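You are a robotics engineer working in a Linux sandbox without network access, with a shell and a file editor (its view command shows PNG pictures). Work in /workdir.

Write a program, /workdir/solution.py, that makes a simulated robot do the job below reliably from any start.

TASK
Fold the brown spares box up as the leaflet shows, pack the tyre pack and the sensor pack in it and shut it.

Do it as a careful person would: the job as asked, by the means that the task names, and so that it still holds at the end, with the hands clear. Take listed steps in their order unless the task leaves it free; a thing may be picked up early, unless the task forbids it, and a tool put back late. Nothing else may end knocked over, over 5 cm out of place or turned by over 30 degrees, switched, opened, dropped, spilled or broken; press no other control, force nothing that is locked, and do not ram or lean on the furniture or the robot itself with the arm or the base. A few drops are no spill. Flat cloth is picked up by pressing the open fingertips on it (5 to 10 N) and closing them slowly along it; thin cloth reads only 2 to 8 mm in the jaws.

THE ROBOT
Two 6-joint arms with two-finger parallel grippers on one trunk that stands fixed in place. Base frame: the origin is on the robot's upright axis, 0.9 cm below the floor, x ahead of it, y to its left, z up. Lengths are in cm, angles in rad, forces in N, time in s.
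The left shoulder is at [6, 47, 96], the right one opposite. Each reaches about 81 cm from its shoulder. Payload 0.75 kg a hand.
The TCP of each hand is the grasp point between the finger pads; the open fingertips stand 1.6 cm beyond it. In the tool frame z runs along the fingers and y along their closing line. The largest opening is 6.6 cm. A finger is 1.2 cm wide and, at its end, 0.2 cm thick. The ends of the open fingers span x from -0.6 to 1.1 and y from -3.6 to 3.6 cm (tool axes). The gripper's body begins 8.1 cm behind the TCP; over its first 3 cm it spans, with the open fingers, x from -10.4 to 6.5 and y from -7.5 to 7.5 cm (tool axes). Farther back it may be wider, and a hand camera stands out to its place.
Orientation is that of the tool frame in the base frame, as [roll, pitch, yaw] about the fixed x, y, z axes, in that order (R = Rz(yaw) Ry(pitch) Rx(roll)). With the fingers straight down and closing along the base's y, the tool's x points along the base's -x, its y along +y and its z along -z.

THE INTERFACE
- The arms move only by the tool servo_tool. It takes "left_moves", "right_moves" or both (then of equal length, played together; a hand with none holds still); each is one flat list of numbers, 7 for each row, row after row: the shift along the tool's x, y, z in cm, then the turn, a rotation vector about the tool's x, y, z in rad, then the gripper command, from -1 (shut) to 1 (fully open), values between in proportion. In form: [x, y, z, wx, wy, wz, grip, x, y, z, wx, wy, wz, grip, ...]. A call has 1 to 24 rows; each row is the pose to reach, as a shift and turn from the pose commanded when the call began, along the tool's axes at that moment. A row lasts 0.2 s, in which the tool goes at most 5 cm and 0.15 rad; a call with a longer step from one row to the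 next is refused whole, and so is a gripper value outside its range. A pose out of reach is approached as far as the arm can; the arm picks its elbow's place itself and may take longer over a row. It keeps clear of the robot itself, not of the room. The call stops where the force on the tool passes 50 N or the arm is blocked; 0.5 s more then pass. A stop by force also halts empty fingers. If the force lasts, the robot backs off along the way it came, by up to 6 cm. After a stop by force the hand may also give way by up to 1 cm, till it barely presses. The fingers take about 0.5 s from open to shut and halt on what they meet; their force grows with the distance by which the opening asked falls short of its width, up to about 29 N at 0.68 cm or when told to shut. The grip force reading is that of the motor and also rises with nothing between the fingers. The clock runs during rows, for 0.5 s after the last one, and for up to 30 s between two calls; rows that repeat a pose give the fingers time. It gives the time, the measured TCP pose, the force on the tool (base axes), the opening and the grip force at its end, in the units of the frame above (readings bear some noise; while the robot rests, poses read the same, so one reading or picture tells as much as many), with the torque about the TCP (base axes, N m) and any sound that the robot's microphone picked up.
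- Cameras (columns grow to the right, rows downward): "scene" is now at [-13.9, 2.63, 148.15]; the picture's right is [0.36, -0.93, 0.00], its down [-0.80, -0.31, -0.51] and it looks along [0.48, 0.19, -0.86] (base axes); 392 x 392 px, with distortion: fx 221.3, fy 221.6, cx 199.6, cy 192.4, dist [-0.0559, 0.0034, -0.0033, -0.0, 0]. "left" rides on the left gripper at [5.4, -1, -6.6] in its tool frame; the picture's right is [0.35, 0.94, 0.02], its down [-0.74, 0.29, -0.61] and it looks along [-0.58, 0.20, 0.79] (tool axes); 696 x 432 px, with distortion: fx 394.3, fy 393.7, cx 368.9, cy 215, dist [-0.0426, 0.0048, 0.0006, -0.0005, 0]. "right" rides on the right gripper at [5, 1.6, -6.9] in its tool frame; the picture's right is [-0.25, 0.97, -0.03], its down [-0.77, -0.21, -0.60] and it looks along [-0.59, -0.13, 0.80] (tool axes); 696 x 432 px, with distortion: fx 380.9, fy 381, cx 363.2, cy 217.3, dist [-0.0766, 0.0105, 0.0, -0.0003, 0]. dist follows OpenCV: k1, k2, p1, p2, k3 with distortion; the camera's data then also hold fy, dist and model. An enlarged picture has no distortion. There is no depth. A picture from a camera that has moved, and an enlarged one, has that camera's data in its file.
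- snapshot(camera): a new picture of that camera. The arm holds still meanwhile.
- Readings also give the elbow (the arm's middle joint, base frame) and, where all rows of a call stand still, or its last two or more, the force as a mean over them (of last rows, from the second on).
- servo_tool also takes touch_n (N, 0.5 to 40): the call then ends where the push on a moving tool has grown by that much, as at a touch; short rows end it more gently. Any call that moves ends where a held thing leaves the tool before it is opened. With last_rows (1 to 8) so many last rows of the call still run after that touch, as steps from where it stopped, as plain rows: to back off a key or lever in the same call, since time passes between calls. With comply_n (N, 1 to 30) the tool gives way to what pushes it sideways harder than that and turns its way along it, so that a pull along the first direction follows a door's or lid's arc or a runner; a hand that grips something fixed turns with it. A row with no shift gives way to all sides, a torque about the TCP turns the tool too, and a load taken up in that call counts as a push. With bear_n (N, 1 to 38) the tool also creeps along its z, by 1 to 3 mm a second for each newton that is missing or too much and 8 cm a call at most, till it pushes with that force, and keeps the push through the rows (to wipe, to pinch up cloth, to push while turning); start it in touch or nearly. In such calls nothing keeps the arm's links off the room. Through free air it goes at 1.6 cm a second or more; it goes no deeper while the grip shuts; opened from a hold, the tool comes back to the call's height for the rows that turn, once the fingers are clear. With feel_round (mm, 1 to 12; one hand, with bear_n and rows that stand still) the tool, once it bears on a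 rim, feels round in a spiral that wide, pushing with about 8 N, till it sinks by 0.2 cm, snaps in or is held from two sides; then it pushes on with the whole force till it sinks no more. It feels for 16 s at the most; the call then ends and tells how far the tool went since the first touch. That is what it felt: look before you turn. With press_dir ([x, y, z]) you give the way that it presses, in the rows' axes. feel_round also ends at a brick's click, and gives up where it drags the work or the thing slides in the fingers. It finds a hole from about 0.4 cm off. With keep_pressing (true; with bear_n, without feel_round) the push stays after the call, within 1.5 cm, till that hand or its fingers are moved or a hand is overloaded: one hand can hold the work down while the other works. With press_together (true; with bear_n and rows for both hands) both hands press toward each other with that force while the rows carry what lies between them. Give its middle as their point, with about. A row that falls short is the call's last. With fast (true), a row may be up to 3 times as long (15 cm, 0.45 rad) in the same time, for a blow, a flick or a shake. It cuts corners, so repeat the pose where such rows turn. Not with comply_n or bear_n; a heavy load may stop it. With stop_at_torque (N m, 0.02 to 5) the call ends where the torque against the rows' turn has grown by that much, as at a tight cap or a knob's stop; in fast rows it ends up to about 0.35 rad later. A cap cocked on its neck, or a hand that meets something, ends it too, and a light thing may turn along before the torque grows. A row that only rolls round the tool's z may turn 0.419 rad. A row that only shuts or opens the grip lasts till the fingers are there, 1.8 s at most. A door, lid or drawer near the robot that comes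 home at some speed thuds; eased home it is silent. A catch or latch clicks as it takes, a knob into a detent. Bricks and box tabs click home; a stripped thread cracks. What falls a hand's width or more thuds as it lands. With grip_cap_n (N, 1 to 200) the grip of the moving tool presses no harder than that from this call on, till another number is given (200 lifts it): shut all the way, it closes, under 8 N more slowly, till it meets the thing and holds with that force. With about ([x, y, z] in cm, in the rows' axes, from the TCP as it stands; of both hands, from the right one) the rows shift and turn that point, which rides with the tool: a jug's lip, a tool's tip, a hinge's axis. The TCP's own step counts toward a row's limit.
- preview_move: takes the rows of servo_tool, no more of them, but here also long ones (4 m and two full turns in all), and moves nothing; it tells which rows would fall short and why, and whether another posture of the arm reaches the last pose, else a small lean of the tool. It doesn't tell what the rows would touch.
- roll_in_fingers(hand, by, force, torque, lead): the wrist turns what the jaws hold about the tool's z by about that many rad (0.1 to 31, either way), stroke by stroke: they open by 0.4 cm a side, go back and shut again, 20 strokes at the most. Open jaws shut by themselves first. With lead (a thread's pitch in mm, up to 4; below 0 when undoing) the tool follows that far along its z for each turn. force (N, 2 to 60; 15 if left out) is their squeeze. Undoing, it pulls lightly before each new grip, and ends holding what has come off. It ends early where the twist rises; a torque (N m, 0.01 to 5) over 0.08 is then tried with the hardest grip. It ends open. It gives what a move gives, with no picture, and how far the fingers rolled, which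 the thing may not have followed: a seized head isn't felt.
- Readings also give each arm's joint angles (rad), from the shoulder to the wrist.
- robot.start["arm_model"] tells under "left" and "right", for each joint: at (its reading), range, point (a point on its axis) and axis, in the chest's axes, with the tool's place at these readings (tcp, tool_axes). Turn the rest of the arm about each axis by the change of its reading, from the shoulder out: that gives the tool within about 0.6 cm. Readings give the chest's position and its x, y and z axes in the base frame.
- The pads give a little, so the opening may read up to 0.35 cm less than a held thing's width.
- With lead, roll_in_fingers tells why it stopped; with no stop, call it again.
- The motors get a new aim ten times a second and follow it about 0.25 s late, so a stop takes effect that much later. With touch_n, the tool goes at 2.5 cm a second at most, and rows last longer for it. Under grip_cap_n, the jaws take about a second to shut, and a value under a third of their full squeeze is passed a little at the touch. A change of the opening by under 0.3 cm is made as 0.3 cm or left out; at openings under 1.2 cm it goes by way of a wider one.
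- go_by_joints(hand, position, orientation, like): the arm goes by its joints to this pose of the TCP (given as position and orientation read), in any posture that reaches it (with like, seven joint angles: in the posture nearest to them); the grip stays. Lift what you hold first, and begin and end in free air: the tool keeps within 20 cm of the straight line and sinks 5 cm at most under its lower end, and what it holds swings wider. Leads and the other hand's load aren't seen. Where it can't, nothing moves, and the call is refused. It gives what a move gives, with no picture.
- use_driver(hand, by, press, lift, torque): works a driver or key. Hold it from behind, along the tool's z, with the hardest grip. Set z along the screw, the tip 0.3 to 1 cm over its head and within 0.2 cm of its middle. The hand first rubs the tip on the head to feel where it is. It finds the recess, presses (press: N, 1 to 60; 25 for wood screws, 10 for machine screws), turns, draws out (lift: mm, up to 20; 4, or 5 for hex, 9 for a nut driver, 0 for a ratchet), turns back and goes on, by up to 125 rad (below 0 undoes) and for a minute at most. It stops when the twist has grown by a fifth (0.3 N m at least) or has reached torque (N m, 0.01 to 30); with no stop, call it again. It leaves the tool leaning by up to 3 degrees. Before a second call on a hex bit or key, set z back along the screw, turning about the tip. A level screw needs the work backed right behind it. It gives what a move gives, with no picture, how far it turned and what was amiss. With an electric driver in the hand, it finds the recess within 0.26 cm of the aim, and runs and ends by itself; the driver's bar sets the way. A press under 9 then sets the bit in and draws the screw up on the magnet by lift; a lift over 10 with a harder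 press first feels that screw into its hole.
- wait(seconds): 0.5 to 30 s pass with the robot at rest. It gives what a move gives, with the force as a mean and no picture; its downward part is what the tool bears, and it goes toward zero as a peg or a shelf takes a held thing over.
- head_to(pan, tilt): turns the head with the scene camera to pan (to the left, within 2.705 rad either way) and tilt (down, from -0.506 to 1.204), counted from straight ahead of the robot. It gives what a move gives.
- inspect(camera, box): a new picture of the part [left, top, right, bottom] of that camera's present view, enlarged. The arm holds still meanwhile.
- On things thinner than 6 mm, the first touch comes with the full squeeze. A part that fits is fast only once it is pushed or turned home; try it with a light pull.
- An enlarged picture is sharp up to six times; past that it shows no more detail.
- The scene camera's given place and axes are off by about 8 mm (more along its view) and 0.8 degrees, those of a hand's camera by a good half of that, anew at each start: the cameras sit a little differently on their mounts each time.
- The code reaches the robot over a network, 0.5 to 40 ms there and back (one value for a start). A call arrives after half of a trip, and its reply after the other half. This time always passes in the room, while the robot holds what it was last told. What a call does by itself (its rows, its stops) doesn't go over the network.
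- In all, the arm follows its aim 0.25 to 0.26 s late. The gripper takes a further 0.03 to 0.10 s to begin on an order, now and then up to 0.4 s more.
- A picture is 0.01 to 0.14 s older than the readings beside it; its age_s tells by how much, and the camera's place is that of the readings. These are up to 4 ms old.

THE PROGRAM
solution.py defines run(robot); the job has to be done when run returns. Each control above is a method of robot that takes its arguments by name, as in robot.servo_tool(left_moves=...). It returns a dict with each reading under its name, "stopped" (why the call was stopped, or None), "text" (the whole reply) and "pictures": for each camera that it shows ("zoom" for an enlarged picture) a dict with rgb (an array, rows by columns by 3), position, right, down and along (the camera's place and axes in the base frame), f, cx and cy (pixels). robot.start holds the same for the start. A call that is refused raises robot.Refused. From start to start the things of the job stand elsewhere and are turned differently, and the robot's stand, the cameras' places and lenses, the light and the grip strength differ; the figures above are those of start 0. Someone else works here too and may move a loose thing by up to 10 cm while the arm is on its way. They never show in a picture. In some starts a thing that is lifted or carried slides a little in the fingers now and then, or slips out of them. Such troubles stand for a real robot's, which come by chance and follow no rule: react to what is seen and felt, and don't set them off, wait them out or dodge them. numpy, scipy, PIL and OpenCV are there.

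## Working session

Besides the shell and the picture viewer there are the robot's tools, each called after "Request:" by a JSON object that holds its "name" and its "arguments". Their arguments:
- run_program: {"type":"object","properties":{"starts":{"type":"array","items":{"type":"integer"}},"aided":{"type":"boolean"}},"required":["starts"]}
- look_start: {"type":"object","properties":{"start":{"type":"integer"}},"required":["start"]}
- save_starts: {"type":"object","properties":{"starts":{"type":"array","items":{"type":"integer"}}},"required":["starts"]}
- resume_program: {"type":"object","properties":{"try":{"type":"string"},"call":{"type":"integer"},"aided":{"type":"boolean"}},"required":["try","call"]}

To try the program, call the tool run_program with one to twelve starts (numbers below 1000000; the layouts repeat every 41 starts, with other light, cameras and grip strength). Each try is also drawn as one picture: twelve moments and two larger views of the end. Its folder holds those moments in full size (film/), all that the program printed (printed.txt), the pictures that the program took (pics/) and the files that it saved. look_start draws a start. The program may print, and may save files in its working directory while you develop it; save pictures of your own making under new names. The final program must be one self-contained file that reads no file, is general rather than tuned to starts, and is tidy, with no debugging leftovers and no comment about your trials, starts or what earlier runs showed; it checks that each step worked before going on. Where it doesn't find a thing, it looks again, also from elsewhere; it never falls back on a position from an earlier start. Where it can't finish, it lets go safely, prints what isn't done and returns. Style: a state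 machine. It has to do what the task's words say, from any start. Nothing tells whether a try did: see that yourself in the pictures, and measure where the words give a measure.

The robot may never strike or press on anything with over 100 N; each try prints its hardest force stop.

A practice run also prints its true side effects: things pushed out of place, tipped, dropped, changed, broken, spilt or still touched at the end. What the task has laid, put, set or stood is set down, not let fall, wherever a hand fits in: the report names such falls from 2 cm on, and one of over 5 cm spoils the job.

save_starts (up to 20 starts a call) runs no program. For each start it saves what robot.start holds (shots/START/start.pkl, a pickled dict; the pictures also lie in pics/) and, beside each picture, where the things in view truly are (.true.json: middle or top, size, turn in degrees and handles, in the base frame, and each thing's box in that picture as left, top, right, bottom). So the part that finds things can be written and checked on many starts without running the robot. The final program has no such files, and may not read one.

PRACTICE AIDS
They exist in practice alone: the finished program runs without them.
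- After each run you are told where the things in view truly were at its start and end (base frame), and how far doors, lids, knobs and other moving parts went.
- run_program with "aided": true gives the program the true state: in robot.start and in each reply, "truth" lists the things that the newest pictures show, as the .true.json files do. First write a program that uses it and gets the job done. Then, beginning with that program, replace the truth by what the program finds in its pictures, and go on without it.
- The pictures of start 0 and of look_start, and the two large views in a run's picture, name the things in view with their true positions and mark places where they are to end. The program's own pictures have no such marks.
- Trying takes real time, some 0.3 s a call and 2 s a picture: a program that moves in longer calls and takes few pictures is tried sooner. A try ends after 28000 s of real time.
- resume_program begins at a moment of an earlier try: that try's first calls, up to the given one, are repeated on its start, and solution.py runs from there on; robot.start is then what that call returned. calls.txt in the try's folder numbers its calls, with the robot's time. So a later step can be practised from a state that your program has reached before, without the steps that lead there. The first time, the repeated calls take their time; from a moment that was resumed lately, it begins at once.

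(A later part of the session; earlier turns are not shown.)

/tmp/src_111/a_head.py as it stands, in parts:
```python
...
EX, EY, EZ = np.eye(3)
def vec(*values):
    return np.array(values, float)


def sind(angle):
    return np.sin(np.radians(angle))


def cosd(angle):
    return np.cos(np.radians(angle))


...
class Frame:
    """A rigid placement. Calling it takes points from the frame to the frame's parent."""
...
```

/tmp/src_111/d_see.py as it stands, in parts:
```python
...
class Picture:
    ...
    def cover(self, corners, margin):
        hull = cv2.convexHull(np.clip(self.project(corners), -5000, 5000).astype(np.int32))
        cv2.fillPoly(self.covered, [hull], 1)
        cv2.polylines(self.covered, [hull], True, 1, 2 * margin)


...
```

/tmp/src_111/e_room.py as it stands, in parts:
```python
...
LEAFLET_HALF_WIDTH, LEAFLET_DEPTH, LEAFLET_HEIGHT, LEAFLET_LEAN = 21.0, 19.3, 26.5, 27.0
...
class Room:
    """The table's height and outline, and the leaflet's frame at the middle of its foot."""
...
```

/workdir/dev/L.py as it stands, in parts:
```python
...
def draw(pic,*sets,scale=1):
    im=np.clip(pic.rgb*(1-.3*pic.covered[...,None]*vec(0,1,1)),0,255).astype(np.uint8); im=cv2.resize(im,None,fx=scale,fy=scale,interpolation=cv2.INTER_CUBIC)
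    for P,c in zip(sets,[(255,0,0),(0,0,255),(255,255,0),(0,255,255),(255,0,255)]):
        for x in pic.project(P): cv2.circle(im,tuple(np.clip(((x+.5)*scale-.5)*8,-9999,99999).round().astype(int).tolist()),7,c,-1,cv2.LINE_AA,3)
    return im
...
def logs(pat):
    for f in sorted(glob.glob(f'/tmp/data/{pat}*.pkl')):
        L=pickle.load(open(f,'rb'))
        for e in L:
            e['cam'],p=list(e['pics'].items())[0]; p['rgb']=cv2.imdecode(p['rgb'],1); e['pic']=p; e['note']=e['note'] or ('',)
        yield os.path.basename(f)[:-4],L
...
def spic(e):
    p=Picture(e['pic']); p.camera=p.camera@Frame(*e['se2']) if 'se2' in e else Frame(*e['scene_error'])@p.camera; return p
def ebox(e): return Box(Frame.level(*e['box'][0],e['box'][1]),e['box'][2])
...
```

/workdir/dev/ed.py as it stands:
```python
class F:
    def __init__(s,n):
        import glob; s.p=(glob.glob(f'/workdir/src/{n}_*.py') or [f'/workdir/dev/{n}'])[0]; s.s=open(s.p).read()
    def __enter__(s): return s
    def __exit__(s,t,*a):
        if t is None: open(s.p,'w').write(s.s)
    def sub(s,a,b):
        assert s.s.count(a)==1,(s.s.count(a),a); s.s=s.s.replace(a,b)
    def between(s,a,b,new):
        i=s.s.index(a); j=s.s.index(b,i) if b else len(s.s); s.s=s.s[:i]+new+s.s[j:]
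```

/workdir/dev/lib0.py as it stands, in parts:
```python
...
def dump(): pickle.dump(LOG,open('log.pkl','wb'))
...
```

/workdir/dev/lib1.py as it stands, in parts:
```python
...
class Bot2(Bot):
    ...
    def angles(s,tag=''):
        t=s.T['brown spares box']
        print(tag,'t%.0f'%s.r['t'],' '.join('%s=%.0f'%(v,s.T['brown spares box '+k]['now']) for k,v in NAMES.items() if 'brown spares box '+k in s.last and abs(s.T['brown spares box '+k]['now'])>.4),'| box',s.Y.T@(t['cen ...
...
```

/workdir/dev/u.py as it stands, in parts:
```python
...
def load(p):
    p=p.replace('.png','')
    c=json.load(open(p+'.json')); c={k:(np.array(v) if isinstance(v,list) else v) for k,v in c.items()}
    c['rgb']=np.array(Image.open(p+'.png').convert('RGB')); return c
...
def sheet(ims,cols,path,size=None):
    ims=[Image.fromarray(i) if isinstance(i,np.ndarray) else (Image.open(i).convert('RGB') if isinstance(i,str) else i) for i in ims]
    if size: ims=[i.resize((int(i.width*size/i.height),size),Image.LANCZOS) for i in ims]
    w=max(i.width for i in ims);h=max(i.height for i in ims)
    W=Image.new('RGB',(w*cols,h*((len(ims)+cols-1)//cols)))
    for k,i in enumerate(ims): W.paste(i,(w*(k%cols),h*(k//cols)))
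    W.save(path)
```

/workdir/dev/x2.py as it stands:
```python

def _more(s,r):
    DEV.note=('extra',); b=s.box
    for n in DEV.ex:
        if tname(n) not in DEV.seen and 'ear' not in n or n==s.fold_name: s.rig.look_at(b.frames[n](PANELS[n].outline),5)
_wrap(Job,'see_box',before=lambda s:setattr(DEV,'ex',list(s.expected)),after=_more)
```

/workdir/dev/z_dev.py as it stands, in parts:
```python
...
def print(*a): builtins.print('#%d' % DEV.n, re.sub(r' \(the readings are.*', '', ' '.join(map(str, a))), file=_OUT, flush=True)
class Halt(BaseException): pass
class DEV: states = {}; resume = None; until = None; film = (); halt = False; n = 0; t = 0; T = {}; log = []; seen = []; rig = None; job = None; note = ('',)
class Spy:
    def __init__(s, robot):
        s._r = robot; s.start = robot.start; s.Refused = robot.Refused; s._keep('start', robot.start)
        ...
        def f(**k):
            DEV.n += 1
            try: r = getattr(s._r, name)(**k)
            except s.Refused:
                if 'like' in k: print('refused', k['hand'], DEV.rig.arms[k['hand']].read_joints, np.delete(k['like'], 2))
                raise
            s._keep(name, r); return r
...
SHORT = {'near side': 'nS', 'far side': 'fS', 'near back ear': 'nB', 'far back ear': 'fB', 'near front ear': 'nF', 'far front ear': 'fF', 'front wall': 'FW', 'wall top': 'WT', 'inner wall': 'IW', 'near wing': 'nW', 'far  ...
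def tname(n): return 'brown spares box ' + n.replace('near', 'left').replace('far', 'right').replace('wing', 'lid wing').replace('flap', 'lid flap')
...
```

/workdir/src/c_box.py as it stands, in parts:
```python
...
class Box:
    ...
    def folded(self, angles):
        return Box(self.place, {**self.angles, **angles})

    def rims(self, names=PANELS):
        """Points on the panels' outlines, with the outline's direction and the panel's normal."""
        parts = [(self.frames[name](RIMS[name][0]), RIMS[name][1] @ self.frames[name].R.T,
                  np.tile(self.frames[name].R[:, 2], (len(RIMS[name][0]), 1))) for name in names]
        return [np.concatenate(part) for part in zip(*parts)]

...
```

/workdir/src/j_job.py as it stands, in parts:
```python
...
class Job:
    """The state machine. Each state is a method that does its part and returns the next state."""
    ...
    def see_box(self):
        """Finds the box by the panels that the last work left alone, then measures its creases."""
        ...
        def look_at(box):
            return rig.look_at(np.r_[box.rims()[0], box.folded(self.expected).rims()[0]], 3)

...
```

```bash
cd /workdir/dev && cat a4.py; ./rs - - "DEV.until=lambda s: s.tries[s.fold_name]>4 or s.tries['shift']>9" x2.py
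```

```text
import os; os.environ['OMP_NUM_THREADS']='1'; os.environ['OPENBLAS_NUM_THREADS']='1'
from L import *
cv2.setNumThreads(1)
class K: every=1; fail=False; lim=7; noise=0
D=pickle.load(open('/tmp/angles.pkl','rb'))
exec(' '.join(sys.argv[1:]))
def one(i):
    d=D[i]; e=d['e']; prev=D[i-1] if i and D[i-1]['run']==d['run'] else None
    g=ebox(e); before=g.folded(prev['true'] if prev else dict.fromkeys(PANELS,0)); rng=np.random.default_rng(i)
    ex={n:a+K.noise*rng.uniform(-1,1) for n,a in FOLDS[e['note'][1]].leaves.items()}
    if K.fail:
        if not prev: return i,{},[1,0,0]
        before=before.at(ebox(prev['e']).place); d=prev
    p=spic(d['whole']); b=fit_creases(p,e['cc']['scene'],before,ex); b2,ag=fit_box(p,b); ref=fit_box(p,before.folded(d['true']))[0].place
    return i,{n:(b.angles[n],d['true'][n]) for n in d['fresh']},[ag,b.place.distance(ref),b2.place.distance(ref)]
if __name__=='__main__':
    from multiprocessing import Pool
    t=time.time(); E={}; S=[]
    for i,r,sc in Pool(2).map(one,range(0,len(D),K.every)):
        bad=['%s=%.0f(%.0f)'%(SHORT[n],a,t_) for n,(a,t_) in r.items() if abs(a-t_)>K.lim]; S.append(sc)
        if bad or sc[0]<.75 or sc[2]>.3: print(i,D[i]['run'][4:],D[i]['e']['note'][1],*bad,np.round(sc,2))
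        for n,(a,t_) in r.items(): E.setdefault((SHORT[n],int(t_>45)),[]).append(a-t_)
    print(' '.join('%s%s:%+.1f±%.1f'%(k[0],'_^'[k[1]],np.median(v),np.percentile(abs(v-np.median(v)),90)) for k,v in sorted(E.items())),'%.0fs'%(time.time()-t),np.percentile(S,(5,50,95),axis=0).T.tolist().__repr__()[:0],np.percentile(S,(5,50,95),axis=0).T.ravel())
```

Request:
{"name": "run_program", "arguments": {"starts": [22,23,25,10], "aided": true}}

```text
start 22: the program ran to its end; ended at 1160 s after 663 calls; force stops 0; side effects: none; picture: runs/115_start22/film.png
truly, at the start (base frame, cm): brown spares box middle [41.0, 8.4, 75.0], turned -46.0 degrees; tyre pack middle [40.4, -23.5, 75.8], turned 87.0 degrees; brown spares box inside top [41.1, 8.5, 75.1], turned -46.0 degrees; sensor pack middle [30.8, -16.4, 75.8], turned 48.0 degrees; brown spares box right front ear middle [40.7, -7.6, 75.0], turned to -0.0 degrees (shut 90.0, open 0.0); brown spares box left side middle [33.1, 16.5, 75.0], turned to -0.0 degrees (shut 90.0, open 0.0); brown spares box left front ear middle [25.0, 8.7, 75.0], turned to -0.0 degrees (shut 90.0, open 0.0); brown spares box inner wall middle [28.5, -3.6, 75.0], turned to -0.0 degrees (shut 90.0, open 0.0); brown spares box wall top middle [30.6, -1.5, 75.0], turned to -0.0 degrees (shut 90.0, open 0.0); brown spares box left back ear middle [41.3, 24.3, 75.0], turned to 0.0 degrees (shut 90.0, open 0.0); brown spares box front wall middle [32.8, 0.5, 75.0], turned to -0.0 degrees (shut 90.0, open 0.0); brown spares box right side middle [48.8, 0.2, 75.0], turned to -0.0 degrees (shut 90.0, open 0.0); brown spares box back wall middle [49.1, 16.2, 75.0], turned to -0.0 degrees (shut 90.0, open 0.0); brown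 spares box left lid wing middle [50.1, 31.3, 75.0], turned to 0.0 degrees (shut 90.0, open 0.0); brown spares box right back ear middle [56.9, 8.0, 75.0], turned to 0.0 degrees (shut 90.0, open 0.0); brown spares box lid middle [56.9, 23.7, 75.0], turned to 0.0 degrees (shut 90.0, open 0.0)
truly, at the end (base frame, cm): brown spares box middle [39.4, -0.2, 75.0], turned -12.0 degrees; brown spares box inside top [39.4, 0.0, 75.1], turned -12.0 degrees
truly, parts that move: brown spares box right front ear turns from 90 (shut) to 0 (open) degrees: -0 at the start, -13.1 to 142.3 on the way, 89.6 at the end; brown spares box left side turns from 90 (shut) to 0 (open) degrees: -0 at the start, -0 to 151.1 on the way, 90.4 at the end; brown spares box left front ear turns from 90 (shut) to 0 (open) degrees: -0 at the start, -45.8 to 149 on the way, 89.6 at the end; brown spares box inner wall turns from 90 (shut) to 0 (open) degrees: -0 at the start, -0 to 108.9 on the way, 97.1 at the end; brown spares box wall top turns from 90 (shut) to 0 (open) degrees: -0 at the start, -0 to 98.7 on the way, 82 at the end; brown spares box left back ear turns from 90 (shut) to 0 (open) degrees: 0 at the start, -45.7 to 154.4 on the way, 90 at the end; brown spares box front wall turns from 90 (shut) to 0 (open) degrees: -0 at the start, -0 to 90.8 on the way, 89.5 at the end; brown spares box right side turns from 90 (shut) to 0 (open) degrees: -0 at the start, -0 to 141 on the way, 89.2 at the end

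start 23: the program ran to its end; ended at 1373 s after 755 calls; force stops 0; side effects: none; picture: runs/115_start23/film.png
truly, at the start (base frame, cm): brown spares box middle [43.7, 10.6, 75.1], turned 45.0 degrees; tyre pack middle [37.9, -15.8, 75.9], turned 151.0 degrees; brown spares box inside top [43.5, 10.8, 75.2], turned 45.0 degrees; sensor pack middle [53.5, -17.2, 75.8], turned 113.0 degrees; brown spares box back wall middle [35.7, 18.7, 75.1], turned to -0.0 degrees (shut 90.0, open 0.0); brown spares box left back ear middle [27.7, 10.7, 75.1], turned to 0.0 degrees (shut 90.0, open 0.0); brown spares box lid middle [28.1, 26.4, 75.1], turned to 0.0 degrees (shut 90.0, open 0.0); brown spares box left lid wing middle [20.6, 19.5, 75.1], turned to 0.0 degrees (shut 90.0, open 0.0); brown spares box left side middle [35.6, 2.7, 75.1], turned to 0.0 degrees (shut 90.0, open 0.0); brown spares box right back ear middle [43.8, 26.6, 75.1], turned to 0.0 degrees (shut 90.0, open 0.0); brown spares box right lid wing middle [35.2, 33.9, 75.1], turned to 0.0 degrees (shut 90.0, open 0.0); brown spares box right side middle [51.7, 18.6, 75.1], turned to -0.0 degrees (shut 90.0, open 0.0); brown spares box lid flap middle [20.9, 33.8, 75.1], turned to 0.0 degrees (shut 90.0, open 0.0); brown spares box front wall middle [51.6, 2.6, 75.1], turned to -0.0 degrees (shut 90.0, open 0.0); brown spares box left front ear middle [43.5, -5.3, 75.1], turned to -0.0 degrees (shut 90.0, open 0.0); brown spares box wall top middle [53.7, 0.4, 75.1], turned to -0.0 degrees (shut 90.0, open 0.0)
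truly, at the end (base frame, cm): brown spares box middle [40.4, -7.7, 75.1], turned 4.0 degrees; brown spares box inside top [40.3, -7.5, 75.2], turned 4.0 degrees; brown spares box left front ear middle [35.2, -16.4, 77.8], turned to 89.6 degrees (shut 90.0, open 0.0); brown spares box wall top middle [41.0, -16.0, 80.4], turned to 82.1 degrees (shut 90.0, open 0.0); brown spares box front wall middle [41.0, -16.3, 77.7], turned to 89.5 degrees (shut 90.0, open 0.0); brown spares box inner wall middle [41.0, -15.6, 77.9], turned to 97.1 degrees (shut 90.0, open 0.0); brown spares box lid flap middle [40.9, -15.3, 78.2], turned to 90.4 degrees (shut 90.0, open 0.0)
truly, parts that move: brown spares box back wall turns from 90 (shut) to 0 (open) degrees: -0 at the start, -3 to 90.5 on the way, 90 at the end; brown spares box left back ear turns from 90 (shut) to 0 (open) degrees: 0 at the start, -22 to 157.2 on the way, 93.3 at the end; brown spares box lid turns from 90 (shut) to 0 (open) degrees: 0 at the start, 0 to 89.8 on the way, 89.8 at the end; brown spares box left lid wing turns from 90 (shut) to 0 (open) degrees: 0 at the start, 0 to 166.5 on the way, 99.1 at the end; brown spares box left side turns from 90 (shut) to 0 (open) degrees: 0 at the start, 0 to 144.1 on the way, 89.2 at the end; brown spares box right back ear turns from 90 (shut) to 0 (open) degrees: 0 at the start, -13.6 to 152.2 on the way, 89.6 at the end; brown spares box right lid wing turns from 90 (shut) to 0 (open) degrees: 0 at the start, 0 to 163.4 on the way, 96.9 at the end; brown spares box right side turns from 90 (shut) to 0 (open) degrees: -0 at the start, -0 to 141.2 on the way, 89.2 at the end

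start 25: the program ran to its end; ended at 1150 s after 653 calls; force stops 0; side effects: none; picture: runs/115_start25/film.png
truly, at the start (base frame, cm): brown spares box middle [32.5, 6.8, 74.8], turned 24.0 degrees; tyre pack middle [44.4, -16.4, 75.5], turned -61.0 degrees; brown spares box inside top [32.4, 7.0, 74.9], turned 24.0 degrees; sensor pack middle [34.8, -18.1, 75.5], turned -132.0 degrees; brown spares box right side middle [42.8, 11.4, 74.8], turned to -0.0 degrees (shut 90.0, open 0.0); brown spares box right back ear middle [38.3, 21.7, 74.8], turned to 0.0 degrees (shut 90.0, open 0.0); brown spares box back wall middle [27.9, 17.2, 74.8], turned to -0.0 degrees (shut 90.0, open 0.0); brown spares box right front ear middle [47.3, 1.1, 74.8], turned to -0.0 degrees (shut 90.0, open 0.0); brown spares box front wall middle [37.0, -3.5, 74.8], turned to -0.0 degrees (shut 90.0, open 0.0); spares box leaflet middle [64.8, 17.9, 87.9], turned -85.0 degrees; brown spares box right lid wing middle [32.8, 31.5, 74.8], turned to 0.0 degrees (shut 90.0, open 0.0); brown spares box wall top middle [38.2, -6.3, 74.8], turned to -0.0 degrees (shut 90.0, open 0.0); brown spares box lid middle [23.6, 27.1, 74.8], turned to -0.0 degrees (shut 90.0, open 0.0); brown spares box left side middle [22.1, 2.3, 74.8], turned to 0.0 degrees (shut 90.0, open 0.0); brown spares box inner wall middle [39.4, -9.0, 74.8], turned to -0.0 degrees (shut 90.0, open 0.0); brown spares box left front ear middle [26.6, -8.0, 74.8], turned to -0.0 degrees (shut 90.0, open 0.0)
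truly, at the end (base frame, cm): brown spares box middle [40.6, -1.3, 74.8], turned 13.0 degrees; brown spares box inside top [40.5, -1.1, 74.9], turned 13.0 degrees
truly, parts that move: brown spares box right side turns from 90 (shut) to 0 (open) degrees: -0 at the start, -0 to 141.7 on the way, 89.1 at the end; brown spares box right back ear turns from 90 (shut) to 0 (open) degrees: 0 at the start, -14.5 to 168.9 on the way, 93.7 at the end; brown spares box back wall turns from 90 (shut) to 0 (open) degrees: -0 at the start, -3.1 to 90.5 on the way, 88.1 at the end; brown spares box right front ear turns from 90 (shut) to 0 (open) degrees: -0 at the start, -14.6 to 141.2 on the way, 89.6 at the end; brown spares box front wall turns from 90 (shut) to 0 (open) degrees: -0 at the start, -0 to 91.6 on the way, 89.5 at the end; brown spares box right lid wing turns from 90 (shut) to 0 (open) degrees: 0 at the start, 0 to 160.5 on the way, 95.2 at the end; brown spares box wall top turns from 90 (shut) to 0 (open) degrees: -0 at the start, -0 to 108.7 on the way, 85.9 at the end; brown spares box lid turns from 90 (shut) to 0 (open) degrees: -0 at the start, -0 to 91.2 on the way, 91.2 at the end

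start 10: the program ran to its end; ended at 1285 s after 712 calls; force stops 0; side effects: none; picture: runs/115_start10/film.png
truly, at the start (base frame, cm): brown spares box middle [27.5, 10.9, 73.6], turned 4.0 degrees; tyre pack middle [39.8, -25.6, 74.3], turned -67.0 degrees; brown spares box inside top [27.5, 11.1, 73.7], turned 4.0 degrees; sensor pack middle [52.7, -5.4, 74.4], turned 99.0 degrees; brown spares box right side middle [38.8, 11.8, 73.6], turned to -0.0 degrees (shut 90.0, open 0.0); brown spares box back wall middle [26.7, 22.2, 73.6], turned to -0.0 degrees (shut 90.0, open 0.0); brown spares box right back ear middle [37.9, 23.0, 73.6], turned to 0.0 degrees (shut 90.0, open 0.0); brown spares box front wall middle [28.4, -0.4, 73.6], turned to -0.0 degrees (shut 90.0, open 0.0); brown spares box right front ear middle [39.6, 0.5, 73.6], turned to -0.0 degrees (shut 90.0, open 0.0); brown spares box wall top middle [28.6, -3.4, 73.6], turned to -0.0 degrees (shut 90.0, open 0.0); brown spares box lid middle [25.9, 33.0, 73.6], turned to 0.0 degrees (shut 90.0, open 0.0); brown spares box right lid wing middle [36.1, 34.1, 73.6], turned to 0.0 degrees (shut 90.0, open 0.0); spares box leaflet middle [59.6, 25.7, 86.7], turned -85.0 degrees; brown spares box inner wall middle [28.8, -6.3, 73.6], turned to -0.0 degrees (shut 90.0, open 0.0); brown spares box lid flap middle [25.1, 43.3, 73.6], turned to 0.0 degrees (shut 90.0, open 0.0)
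truly, at the end (base frame, cm): brown spares box middle [38.9, -10.4, 73.6], turned 12.0 degrees; tyre pack middle [36.1, -11.1, 74.6], turned -78.0 degrees; brown spares box inside top [38.8, -10.2, 73.7], turned 12.0 degrees; sensor pack middle [41.9, -9.9, 74.7], turned 102.0 degrees; brown spares box left front ear middle [35.0, -19.8, 76.3], turned to 89.6 degrees (shut 90.0, open 0.0); brown spares box wall top middle [40.7, -18.5, 78.9], turned to 84.5 degrees (shut 90.0, open 0.0); brown spares box front wall middle [40.7, -18.9, 76.2], turned to 89.5 degrees (shut 90.0, open 0.0); brown spares box lid flap middle [40.5, -17.8, 76.9], turned to 88.8 degrees (shut 90.0, open 0.0); brown spares box inner wall middle [40.6, -18.2, 76.3], turned to 94.7 degrees (shut 90.0, open 0.0); spares box leaflet middle [59.6, 25.7, 86.7], turned -85.0 degrees; brown spares box right front ear middle [46.3, -17.3, 76.3], turned to 89.6 degrees (shut 90.0, open 0.0); brown spares box left lid wing middle [31.0, -11.8, 77.0], turned to 96.5 degrees (shut 90.0, open 0.0); brown spares box left side middle [30.4, -12.3, 76.2], turned to 89.1 degrees (shut 90.0, open 0.0)
truly, parts that move: brown spares box right side turns from 90 (shut) to 0 (open) degrees: -0 at the start, -0 to 145.2 on the way, 89 at the end; brown spares box back wall turns from 90 (shut) to 0 (open) degrees: -0 at the start, -2.9 to 90.5 on the way, 88.1 at the end; brown spares box right back ear turns from 90 (shut) to 0 (open) degrees: 0 at the start, -24.8 to 160.8 on the way, 94.2 at the end; brown spares box front wall turns from 90 (shut) to 0 (open) degrees: -0 at the start, -0.1 to 90.6 on the way, 89.5 at the end; brown spares box right front ear turns from 90 (shut) to 0 (open) degrees: -0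 at the start, -24.9 to 137.5 on the way, 89.6 at the end; brown spares box wall top turns from 90 (shut) to 0 (open) degrees: -0 at the start, -0 to 106.8 on the way, 84.5 at the end; brown spares box lid turns from 90 (shut) to 0 (open) degrees: 0 at the start, 0 to 90.9 on the way, 90.9 at the end; brown spares box right lid wing turns from 90 (shut) to 0 (open) degrees: 0 at the start, 0 to 166.4 on the way, 98.9 at the end
```

```bash
cd /workdir && dev/o 4 70
```

```text
== 115_start10
#82 cal [-0.26  0.03 -0.07  0.2 ]
#82 leaflet [50. 25.] 4
#87 at 27.4 10.9 5 > clear t[ 40. -26.]
#90 clear: the tyre pack has moved
#97 > clear t[ 37. -32.]
#112 > clear s[53. -5.]
#127 > shift 40 -16 18
#141 at 32.9 -0.1 3 > shift 40 -16 18
#159 at 40.1 -14.8 13 > calibrate t[ 62. -32.]
#234 cal [-0.13  0.    0.06  0.09]
#234 leaflet [50. 25.] 4
#237 > lid
#257 FL=0(19) LID=32 > shift 40 -16 18
#267 FL=0(13) at 39.9 -15.9 18 > far side lift
#288 fS=31 fW=13 LID=28 at 40.8 -15.7 20 > shift 38 -14 0
#300 at 37.8 -14.0 0 > near side lift
#308   MSG ["left hand out of reach, approached as far as the arm can: row 23 (row 23: the arm would meet the robot's body; short by 0.8 cm and 0.07 rad)"]
#319 nS=20(24) nW=-7(1) LID=24 at 37.1 -14.2 -2 > far side
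#335 fS=89 fB=-10 fF=-12 > near side
#351 nS=85 nB=-9 nF=-8 > near back ear
#367 nS=79 nB=91 > far back ear
#383 fS=80 nB=89(80) fB=96 > near front ear
#399 nF=89 > far front ear
#415 nB=84(80) fF=82 > front wall lift
#434 FW=17(21) > front
#451 FW=26 WT=66(61) > roll
#481   MSG ['heard: click, click']
#488 nS=87 fS=91 nB=79 fF=83(90) FW=92 WT=78 IW=99 > near back ear
#506 nB=91 > near wing lift
#525 nW=30(34) FL=0(9) LID=30 > near wing
#541 nW=95 LID=13 > shift 39 -10 12
#553 at 38.7 -10.2 12 > far wing
#569 nB=89 fW=102 LID=4 > lid
#589 FL=0(14) LID=33 > back wall lift
#607 FL=0(8) BW=26 > flap
#629 FL=58 BW=19 LID=24(20) > near back ear
#636 fold: the box has moved
#646 BW=19(14) LID=20(25) at 38.5 -10.1 14 > back wall
#664 FL=63 BW=44 LID=31 > pack t[ 61. -32.]
#677 > pack s[ 63. -22.]
#690 > shut
#712 The box is folded, packed and shut.
#712 FL=88 BW=86 LID=94 at 38.7 -10.6 12 > None False
#712 sim 1282 real 1120 cpu 102
== 115_start22
#80 cal [-0.28 -0.35  0.07  0.3 ]
#80 leaflet [63.  2.] -30
#85 at 40.6 8.3 -46 > clear t[ 40. -24.]
#99 > clear s[ 31. -16.]
#114 > shift 36 2 -6
#124 at 39.7 8.0 -46 > shift 36 2 -6
#142 at 36.7 4.0 -17 > calibrate t[ 40. -28.]
#218 cal [-0.41 -0.08  0.08  0.16]
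#218 leaflet [63.  2.] -28
#221 > lid
#241 LID=33 > shift 41 8 -6
#253 at 41.1 8.1 -6 > far side lift
#272 fS=32(28) fW=15 LID=27 > near side lift
#290 nS=28(32) nW=14(19) at 40.9 8.3 -7 > far side
#306 fS=86 > near side
#322 nS=88 nB=-23 nF=-22 > near back ear
#338 nS=86 nB=92 > far back ear
#354 fB=92 > near front ear
#370 nF=86 > far front ear
#386 fS=82 fF=91(84) > front wall lift
#405 FW=18 at 41.1 8.3 -6 > clear t[ 40. -28.]
#419 > shift 39 -6 -6
#431 at 39.2 -5.8 -6 > front
#448 fF=86 FW=26(30) WT=63(56) > roll
#476   MSG ['heard: click, click']
#483 nS=89 fS=90 fF=86 FW=90 WT=80 IW=98 > near wing
#498 nW=97 LID=8 at 39.4 -5.8 -5 > far wing
#513 fW=98 LID=3 > clear s[ 28. -26.]
#527 > shift 39 0 -12
#539 at 39.0 -0.2 -12 > lid
#559 LID=33 > back wall lift
#576 BW=34 LID=26 > flap
#597 FL=55(60) BW=16(21) LID=28(20) > back wall
#614 BW=44 LID=28 > pack t[ 45. -33.]
#627 FL=59 > pack s[ 30. -32.]
#640 > shut
#663 The box is folded, packed and shut.
#663 FL=72(90) BW=90 LID=91 at 39.0 -0.1 -11 > None False
#663 sim 1158 real 1012 cpu 97
== 115_start23
#79 refused right [ 1.41  0.82  1.06 -0.78  0.61  2.8 ] [-0.12 -0.33  2.12  0.    1.34 -0.12]
#84 cal [-0.01  0.74 -0.    0.93]
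#84 leaflet [61. 20.] 26
#90 at 43.2 11.0 45 > clear s[ 53. -16.]
#105 > clear t[ 38. -15.]
#120 > shift 42 -12 6
#131 at 43.4 9.9 45 > shift 42 -12 6
#150 at 41.7 -7.2 27 > shift 42 -12 6
#167 at 43.4 -10.5 20 > calibrate t[ 35. -39.]
#244 cal [-0.06  0.58 -0.01  0.94]
#244 leaflet [61. 19.] 26
#247 > lid
#267 LID=32 > shift 40 -12 12
#277 at 40.9 -11.7 14 > far side lift
#298 fS=27 fW=4 LID=26 at 41.1 -11.3 15 > shift 42 -12 6
#308 LID=31 at 42.5 -11.9 6 > near side lift
#313 refused left [-0.11 -0.33  2.13  0.01  1.29 -0.11] [ 0.25  0.26  2.21 -1.69 -1.01  2.39]
#329 nS=20(25) LID=26 > far side
#345 fS=86 > near side
#361 nS=84 nB=-10 nF=-8 > near back ear
#377 nS=81 nB=91 LID=23 > far back ear
#393 fS=82 fB=92 > near front ear
#409 nF=89 > far front ear
#425 fF=82 > front wall lift
#444 FW=17(21) > front
#461 FW=29 WT=64(59) > roll
#499 nS=85 fS=84 FW=49 WT=101(59) IW=0(45) > roll
#528   MSG ['heard: click, click']
#535 fS=89 fF=83(90) FW=89 WT=79 IW=99 > near wing lift
#554 nW=32 LID=29 at 42.2 -11.1 4 > shift 40 -8 6
#566 at 40.3 -8.1 6 > far wing lift
#583 fW=34 > near wing
#598 nW=99 LID=11 > far wing
#613 nB=86 fW=97 LID=3 > near back ear
#631 nB=94 > lid
#651 LID=33 > back wall lift
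#668 BW=25 > flap
#689 FL=60 BW=18 LID=26 at 40.1 -7.2 6 > back wall
#707 BW=45 LID=31 > pack t[ 34. -39.]
#720 > pack s[ 53. -37.]
#733 > shut
#755 The box is folded, packed and shut.
#755 FL=88 BW=91 LID=90 > None False
#755 sim 1370 real 1230 cpu 104
== 115_start25
#81 cal [-0.17 -0.1   0.02 -0.27]
#81 leaflet [56. 17.] 4
#86 at 32.5 6.6 23 > clear s[ 35. -18.]
#101 > clear t[ 44. -17.]
#116 > shift 40 -14 12
#129 at 39.4 -11.0 16 > calibrate t[ 52. -41.]
#201 cal [-0.23 -0.17  0.06 -0.21]
#201 leaflet [56. 17.] 4
#204 > lid
#224 LID=31 > far side lift
#245 fS=34(29) fW=19(13) LID=26 at 39.9 -11.7 19 > shift 42 -12 6
#255 LID=30 at 42.5 -12.2 6 > near side lift
#274 nS=27(31) nW=15 LID=26 > far side
#290 fS=87 > near side
#306 nS=85 nB=-10 nF=-10 > near back ear
#324 nS=81 nB=92 LID=24 > far back ear
#340 fS=70 fB=62 > near front ear
#356 nF=88 > far front ear
#372 fS=74 fF=84 > front wall lift
#391 FW=19 > front
#408 FW=28 WT=65 > roll
#433   MSG ['heard: click, click']
#440 nS=87 fS=89 fF=84(90) FW=90 WT=80 IW=98 > far back ear
#458 nB=89 fB=102 > near wing
#474 nW=98 LID=8 > shift 40 -2 12
#486 at 40.1 -2.0 11 > far wing
#501 fW=96 LID=3 at 40.5 -1.8 14 > lid
#521 LID=32 > back wall lift
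#538 BW=32 LID=28 > flap
#559 FL=57 BW=13 LID=32 at 40.4 -1.4 13 > back wall
#576 BW=44 LID=37 > pack t[ 52. -41.]
#589 > pack s[ 28. -38.]
#602 > shut
#653 fB=101(94) FL=48(88) BW=90 LID=-0(91) at 40.4 -1.7 13 > pack False
#653 Stopped, because the tyre pack is nowhere to be seen. Not done: shut, tyre pack, sensor pack.
#653 sim 1150 real 1010 cpu 92
```

```bash
cd /workdir/dev
cat > a6.py <<'E'
import os; os.environ['OMP_NUM_THREADS']='1'; os.environ['OPENBLAS_NUM_THREADS']='1'
from L import *
cv2.setNumThreads(1)
if not os.path.exists('/tmp/looks.pkl'):
    D=[]
    for pat in ('104','106','115'):
        for run,Lg in logs(pat):
            S=pickle.load(open(f'/tmp/data/{run}.st','rb'))
            for i,e in enumerate(Lg):
                if e['note'][0]=='see_box' and Lg[i-1]['note'][0]!='see_box' and e['note'][3]:
                    j=i; seen=set()
                    while j<len(Lg) and Lg[j]['note'][0] in('see_box','extra','see_packs'): seen|=set(Lg[j]['seen']); j+=1
                    T=Lg[j-1]['T']; room=pickle.loads(S[max(k for k in S if k<=e['n'])])['room']
                    x={k:e[k] for k in('pic','se2','box','cc','note','n')}; x['pic']=dict(e['pic'],rgb=cv2.imencode('.png',e['pic']['rgb'])[1])
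                    D.append(dict(run=run,e=x,room=room,true={n:T[tname(n)]['now'] for n in SHORT if tname(n) in seen}))
    pickle.dump(D,open('/tmp/looks.pkl','wb'))
D=pickle.load(open('/tmp/looks.pkl','rb'))
def setup(i):
    d=D[i]; e=dict(d['e']); e['pic']=dict(e['pic'],rgb=cv2.imdecode(e['pic']['rgb'],1))
    room=Room(*d['room'][:2],Frame(*d['room'][2]))
    job=Job.__new__(Job); job.box=ebox(e); job.expected=e['note'][3]
    job.rig=types.SimpleNamespace(room=room,card_colours=e['cc'],look_at=lambda *a:spic(e),look_around=lambda:spic(e))
    return job,e
def one(i):
    job,e=setup(i)
    try: job.see_box()
    except Trouble as t: return i,None
    return i,{n:(job.box.angles[n],t) for n,t in D[i]['true'].items() if n in e['note'][3] or e['box'][2][n]>20}
if __name__=='__main__':
    class K: sel=lambda d:True; lim=10; every=1
    exec(' '.join(sys.argv[1:]))
    from multiprocessing import Pool
    t=time.time(); E={}; I=[i for i,d in enumerate(D) if K.sel(d)][::K.every]; print(len(I),len(D))
    for i,r in Pool(2).map(one,I):
        if r is None: print(i,'FAIL'); continue
        bad=['%s=%.0f(%.0f)'%(SHORT[n],a,t_) for n,(a,t_) in r.items() if abs(a-t_)>K.lim]
        if bad: print(i,D[i]['run'],D[i]['e']['note'][1],*bad)
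        for n,(a,t_) in r.items(): E.setdefault((SHORT[n],int(t_>45)),[]).append(a-t_)
    print(' '.join('%s%s:%+.1f±%.1f'%(k[0],'_^'[k[1]],np.median(v),np.percentile(abs(v-np.median(v)),90)) for k,v in sorted(E.items())),'%.0fs'%(time.time()-t))
E
timeout 570 python3 a6.py "K.sel=lambda d: d['e']['note'][1] in ('shut','back wall','flap','far wing','far back ear','back wall lift')"
```

```text
149 518
215 106_start0 shut FL=59(88)
FL^:+0.5±3.2 FW^:+0.9±1.5 IW^:+0.8±2.3 LID_:+0.9±2.8 WT^:-2.5±2.9 fB^:+1.1±0.6 fF^:-6.2±1.4 fW^:+1.2±1.5 nB^:+0.2±0.1 nF^:-1.5±2.1 nS^:-1.3±1.4 nW^:+0.3±1.0 183s
```

```bash
cd /workdir/dev && sed -i "s/j=i; seen=set()/j=i; seen=set(Lg[i-1]['seen'])/" a6.py && rm /tmp/looks.pkl && timeout 570 python3 a6.py "K.sel=lambda d: d['e']['note'][1] in ('shut','back wall','flap','far wing','far back ear','back wall lift')"
```

```text
149 518
6 104_start0 far back ear nB=90(74)
92 104_start15 far wing nB=90(79)
97 104_start15 shut LID=73(92)
104 104_start16 far back ear nB=89(78)
182 104_start9 far back ear nB=89(73)
190 104_start9 far wing nB=101(86)
192 104_start9 back wall lift nB=100(88)
193 104_start9 flap nB=98(88)
202 106_start0 far back ear nB=91(76)
215 106_start0 shut FL=59(88)
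243 106_start12 far back ear nB=89(75)
373 106_start49 shut FL=71(88)
399 106_start53 far back ear nB=90(75)
474 115_start22 shut FL=72(90)
517 115_start25 shut FL=48(88) LID=-0(91)
BW_:-1.3±2.0 BW^:-0.3±2.0 FL^:+0.3±4.8 FW^:+0.9±1.6 IW^:+0.9±2.2 LID_:+0.6±2.7 LID^:+0.2±3.8 WT^:-2.5±2.9 fB^:+2.9±4.2 fF^:-6.1±1.4 fS^:+2.1±1.1 fW_:+4.1±1.6 fW^:+1.5±1.5 nB^:+0.9±3.5 nF^:-1.5±3.0 nS^:-1.4±0.8 nW^:+0.2±1.2 166s
```

```bash
cd /workdir/dev && python3 - <<'E'
from ed import F
with F('e') as f:
    f.sub('''    def hand_margin(self''','''    def cover_leaflet(self, picture):
        top = LEAFLET_HEIGHT * vec(sind(LEAFLET_LEAN) / cosd(LEAFLET_LEAN), 0, 1)
        picture.cover(self.leaflet([side * LEAFLET_HALF_WIDTH * EY + up * top
                                    for side in (-1, 1) for up in (0, 1)]), 3)

    def hand_margin(self''')
with F('j') as f:
    f.sub('''            return rig.look_at(np.r_[box.rims()[0], box.folded(self.expected).rims()[0]], 3)
''','''            picture = rig.look_at(np.r_[box.rims()[0], box.folded(self.expected).rims()[0]], 3)
            rig.room.cover_leaflet(picture)
            return picture
''')
E
timeout 570 python3 a6.py "K.sel=lambda d: d['e']['note'][1] in ('shut','back wall','flap','far wing','far back ear','back wall lift')"
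```

```text
149 518
6 104_start0 far back ear nB=90(74)
92 104_start15 far wing nB=90(79)
97 104_start15 shut LID=73(92)
104 104_start16 far back ear nB=89(78)
115 104_start16 flap FL=66(56)
182 104_start9 far back ear nB=88(73)
190 104_start9 far wing nB=101(86)
192 104_start9 back wall lift nB=100(88)
193 104_start9 flap nB=98(88)
202 106_start0 far back ear nB=91(76)
215 106_start0 shut FL=59(88)
243 106_start12 far back ear nB=89(75)
373 106_start49 shut FL=71(88)
399 106_start53 far back ear nB=90(75)
474 115_start22 shut FL=72(90)
BW_:-1.3±2.6 BW^:-0.6±1.6 FL^:+0.6±6.4 FW^:+0.9±1.6 IW^:+0.9±2.2 LID_:+0.5±2.7 LID^:+0.2±2.4 WT^:-2.5±2.9 fB^:+2.9±4.3 fF^:-6.1±1.4 fS^:+2.1±1.0 fW_:+5.3±1.8 fW^:+1.2±1.4 nB^:+0.9±3.5 nF^:-1.5±3.0 nS^:-1.4±0.9 nW^:+0.2±1.1 175s
```

```bash
cd /workdir/dev && cat > /tmp/v.py <<'E'
import sys; sys.path.insert(0,'/workdir/dev')
from a6 import *
ims=[]
for i in eval(sys.argv[1]):
    job,e=setup(i); job.see_box(); p=spic(e); job.rig.room.cover_leaflet(p)
    print(i,{SHORT[n]:round(a) for n,a in job.box.angles.items() if n in SHORT})
    ims.append(cv2.resize(draw(p,job.box.rims(['lid','back wall'])[0],job.box.rims(['flap'])[0],job.box.rims(['near wing','far wing'])[0],scale=2),(440,440),interpolation=cv2.INTER_AREA))
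sheet(ims,3,'/tmp/a.png')
E
python3 /tmp/v.py "97,215,373,474,517,115"
```

```text
97 {'FW': 87, 'WT': 80, 'IW': 98, 'BW': 106, 'LID': 73, 'FL': 92, 'nS': 88, 'nW': 97, 'nF': 92, 'nB': 88, 'fS': 90, 'fW': 98, 'fF': 86, 'fB': 87}
215 {'FW': 89, 'WT': 79, 'IW': 99, 'BW': 91, 'LID': 90, 'FL': 59, 'nS': 89, 'nW': 85, 'nF': 87, 'nB': 90, 'fS': 91, 'fW': 102, 'fF': 83, 'fB': 98}
373 {'FW': 89, 'WT': 80, 'IW': 97, 'BW': 90, 'LID': 92, 'FL': 71, 'nS': 87, 'nW': 98, 'nF': 84, 'nB': 91, 'fS': 91, 'fW': 95, 'fF': 83, 'fB': 97}
474 {'FW': 89, 'WT': 82, 'IW': 96, 'BW': 90, 'LID': 91, 'FL': 72, 'nS': 89, 'nW': 98, 'nF': 85, 'nB': 91, 'fS': 91, 'fW': 98, 'fF': 84, 'fB': 95}
517 {'FW': 91, 'WT': 80, 'IW': 98, 'BW': 89, 'LID': 92, 'FL': 88, 'nS': 89, 'nW': 98, 'nF': 88, 'nB': 90, 'fS': 90, 'fW': 98, 'fF': 84, 'fB': 102}
115 {'FW': 90, 'WT': 81, 'IW': 96, 'BW': 14, 'LID': 32, 'FL': 66, 'nS': 88, 'nW': 98, 'nF': 88, 'nB': 93, 'fS': 91, 'fW': 103, 'fF': 83, 'fB': 95}
```

View /tmp/a.png

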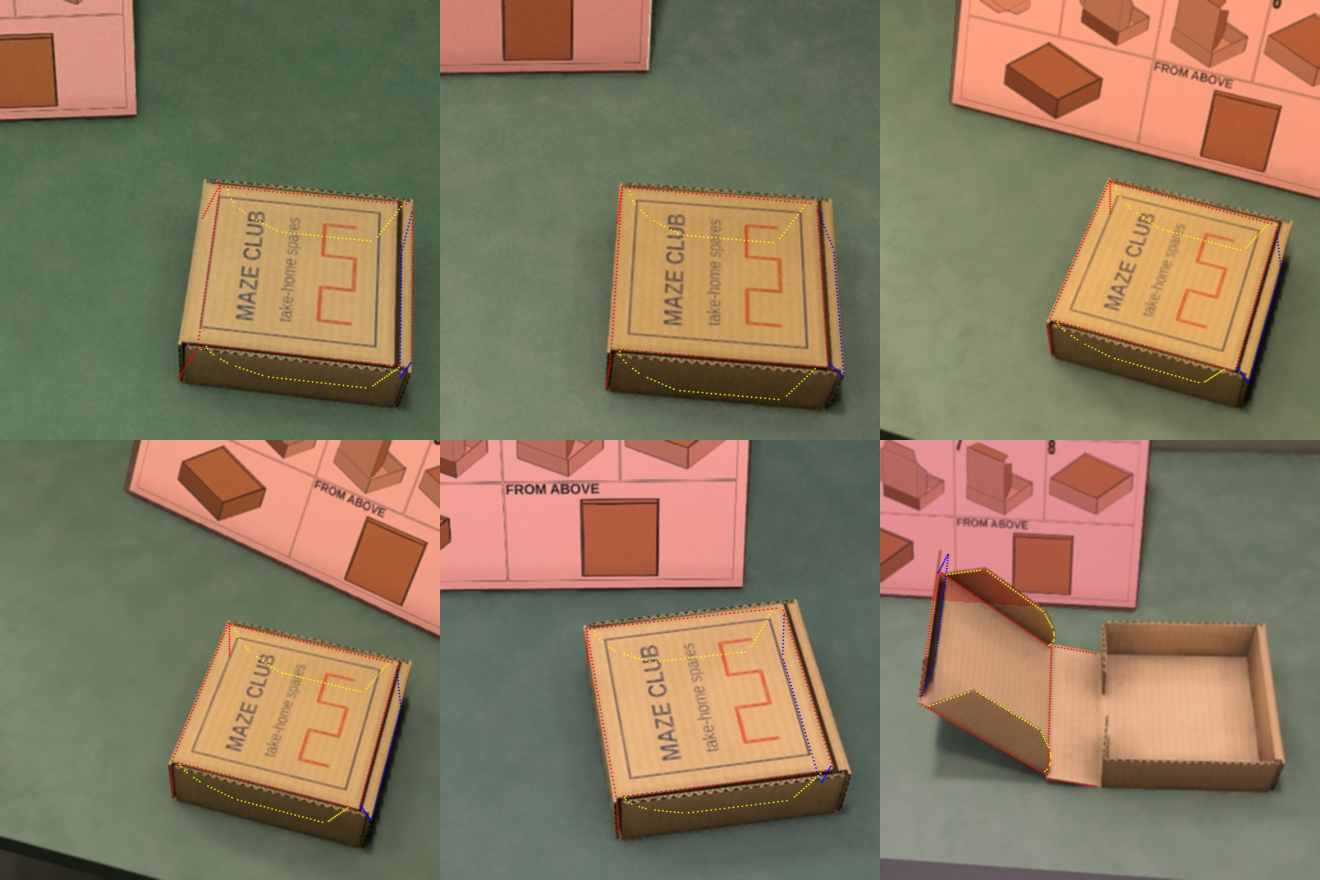

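```bash
cd /workdir && dev/mk; python3 dev/lint.py; awk 'length>110' solution.py; wc solution.py; ls src dev
```

```text
unused arg roll_scripts angles
unused arg lock_scripts angles
unused arg back_wall_scripts angles
unused arg shut_scripts angles
2406 lines; >110: [] 110
['# How far each soft joint gives: per N m of weight, per N m of push, and to its own friction.', "# Outer corners of the gripper's body and the wrist, in tool axes from the fingertips.", '# Glare bleaches the card, so what is very bright counts as warm, too.', "# Summed over an area, this gives the drop in warmth across the area's outline.", '# -- what is known', '# -- states', '# -- parts of the states', '# -- checks within scripts']
  2405  12675 111526 solution.py
dev:
L.py
a0.py
a1.py
a2.py
a3.py
a4.py
a5.py
a6.py
c1.py
ca.py
cv.py
e1.py
e2.py
e3.py
ed.py
f
fit0.py
lay.py
leaf.py
lib0.py
lib1.py
lib2.py
lint.py
mk
o
o2
p1.py
p2.py
pk.py
plat.pkl
r.py
r_full.py
rooms.pkl
rs
s1.py
s2.py
s3.py
s4.py
s5.py
s6.py
sim.py
t1.py
t2.py
t3.py
t4.py
t5.py
u.py
v.py
x1.py
x2.py
x3.py
x4.py
x5.py
x6.py
x7.py
z_dev.py

src:
a_head.py
b_arm.py
c_box.py
d_see.py
e_room.py
f_rig.py
g_calib.py
h_scripts.py
i_plan.py
j_job.py
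```

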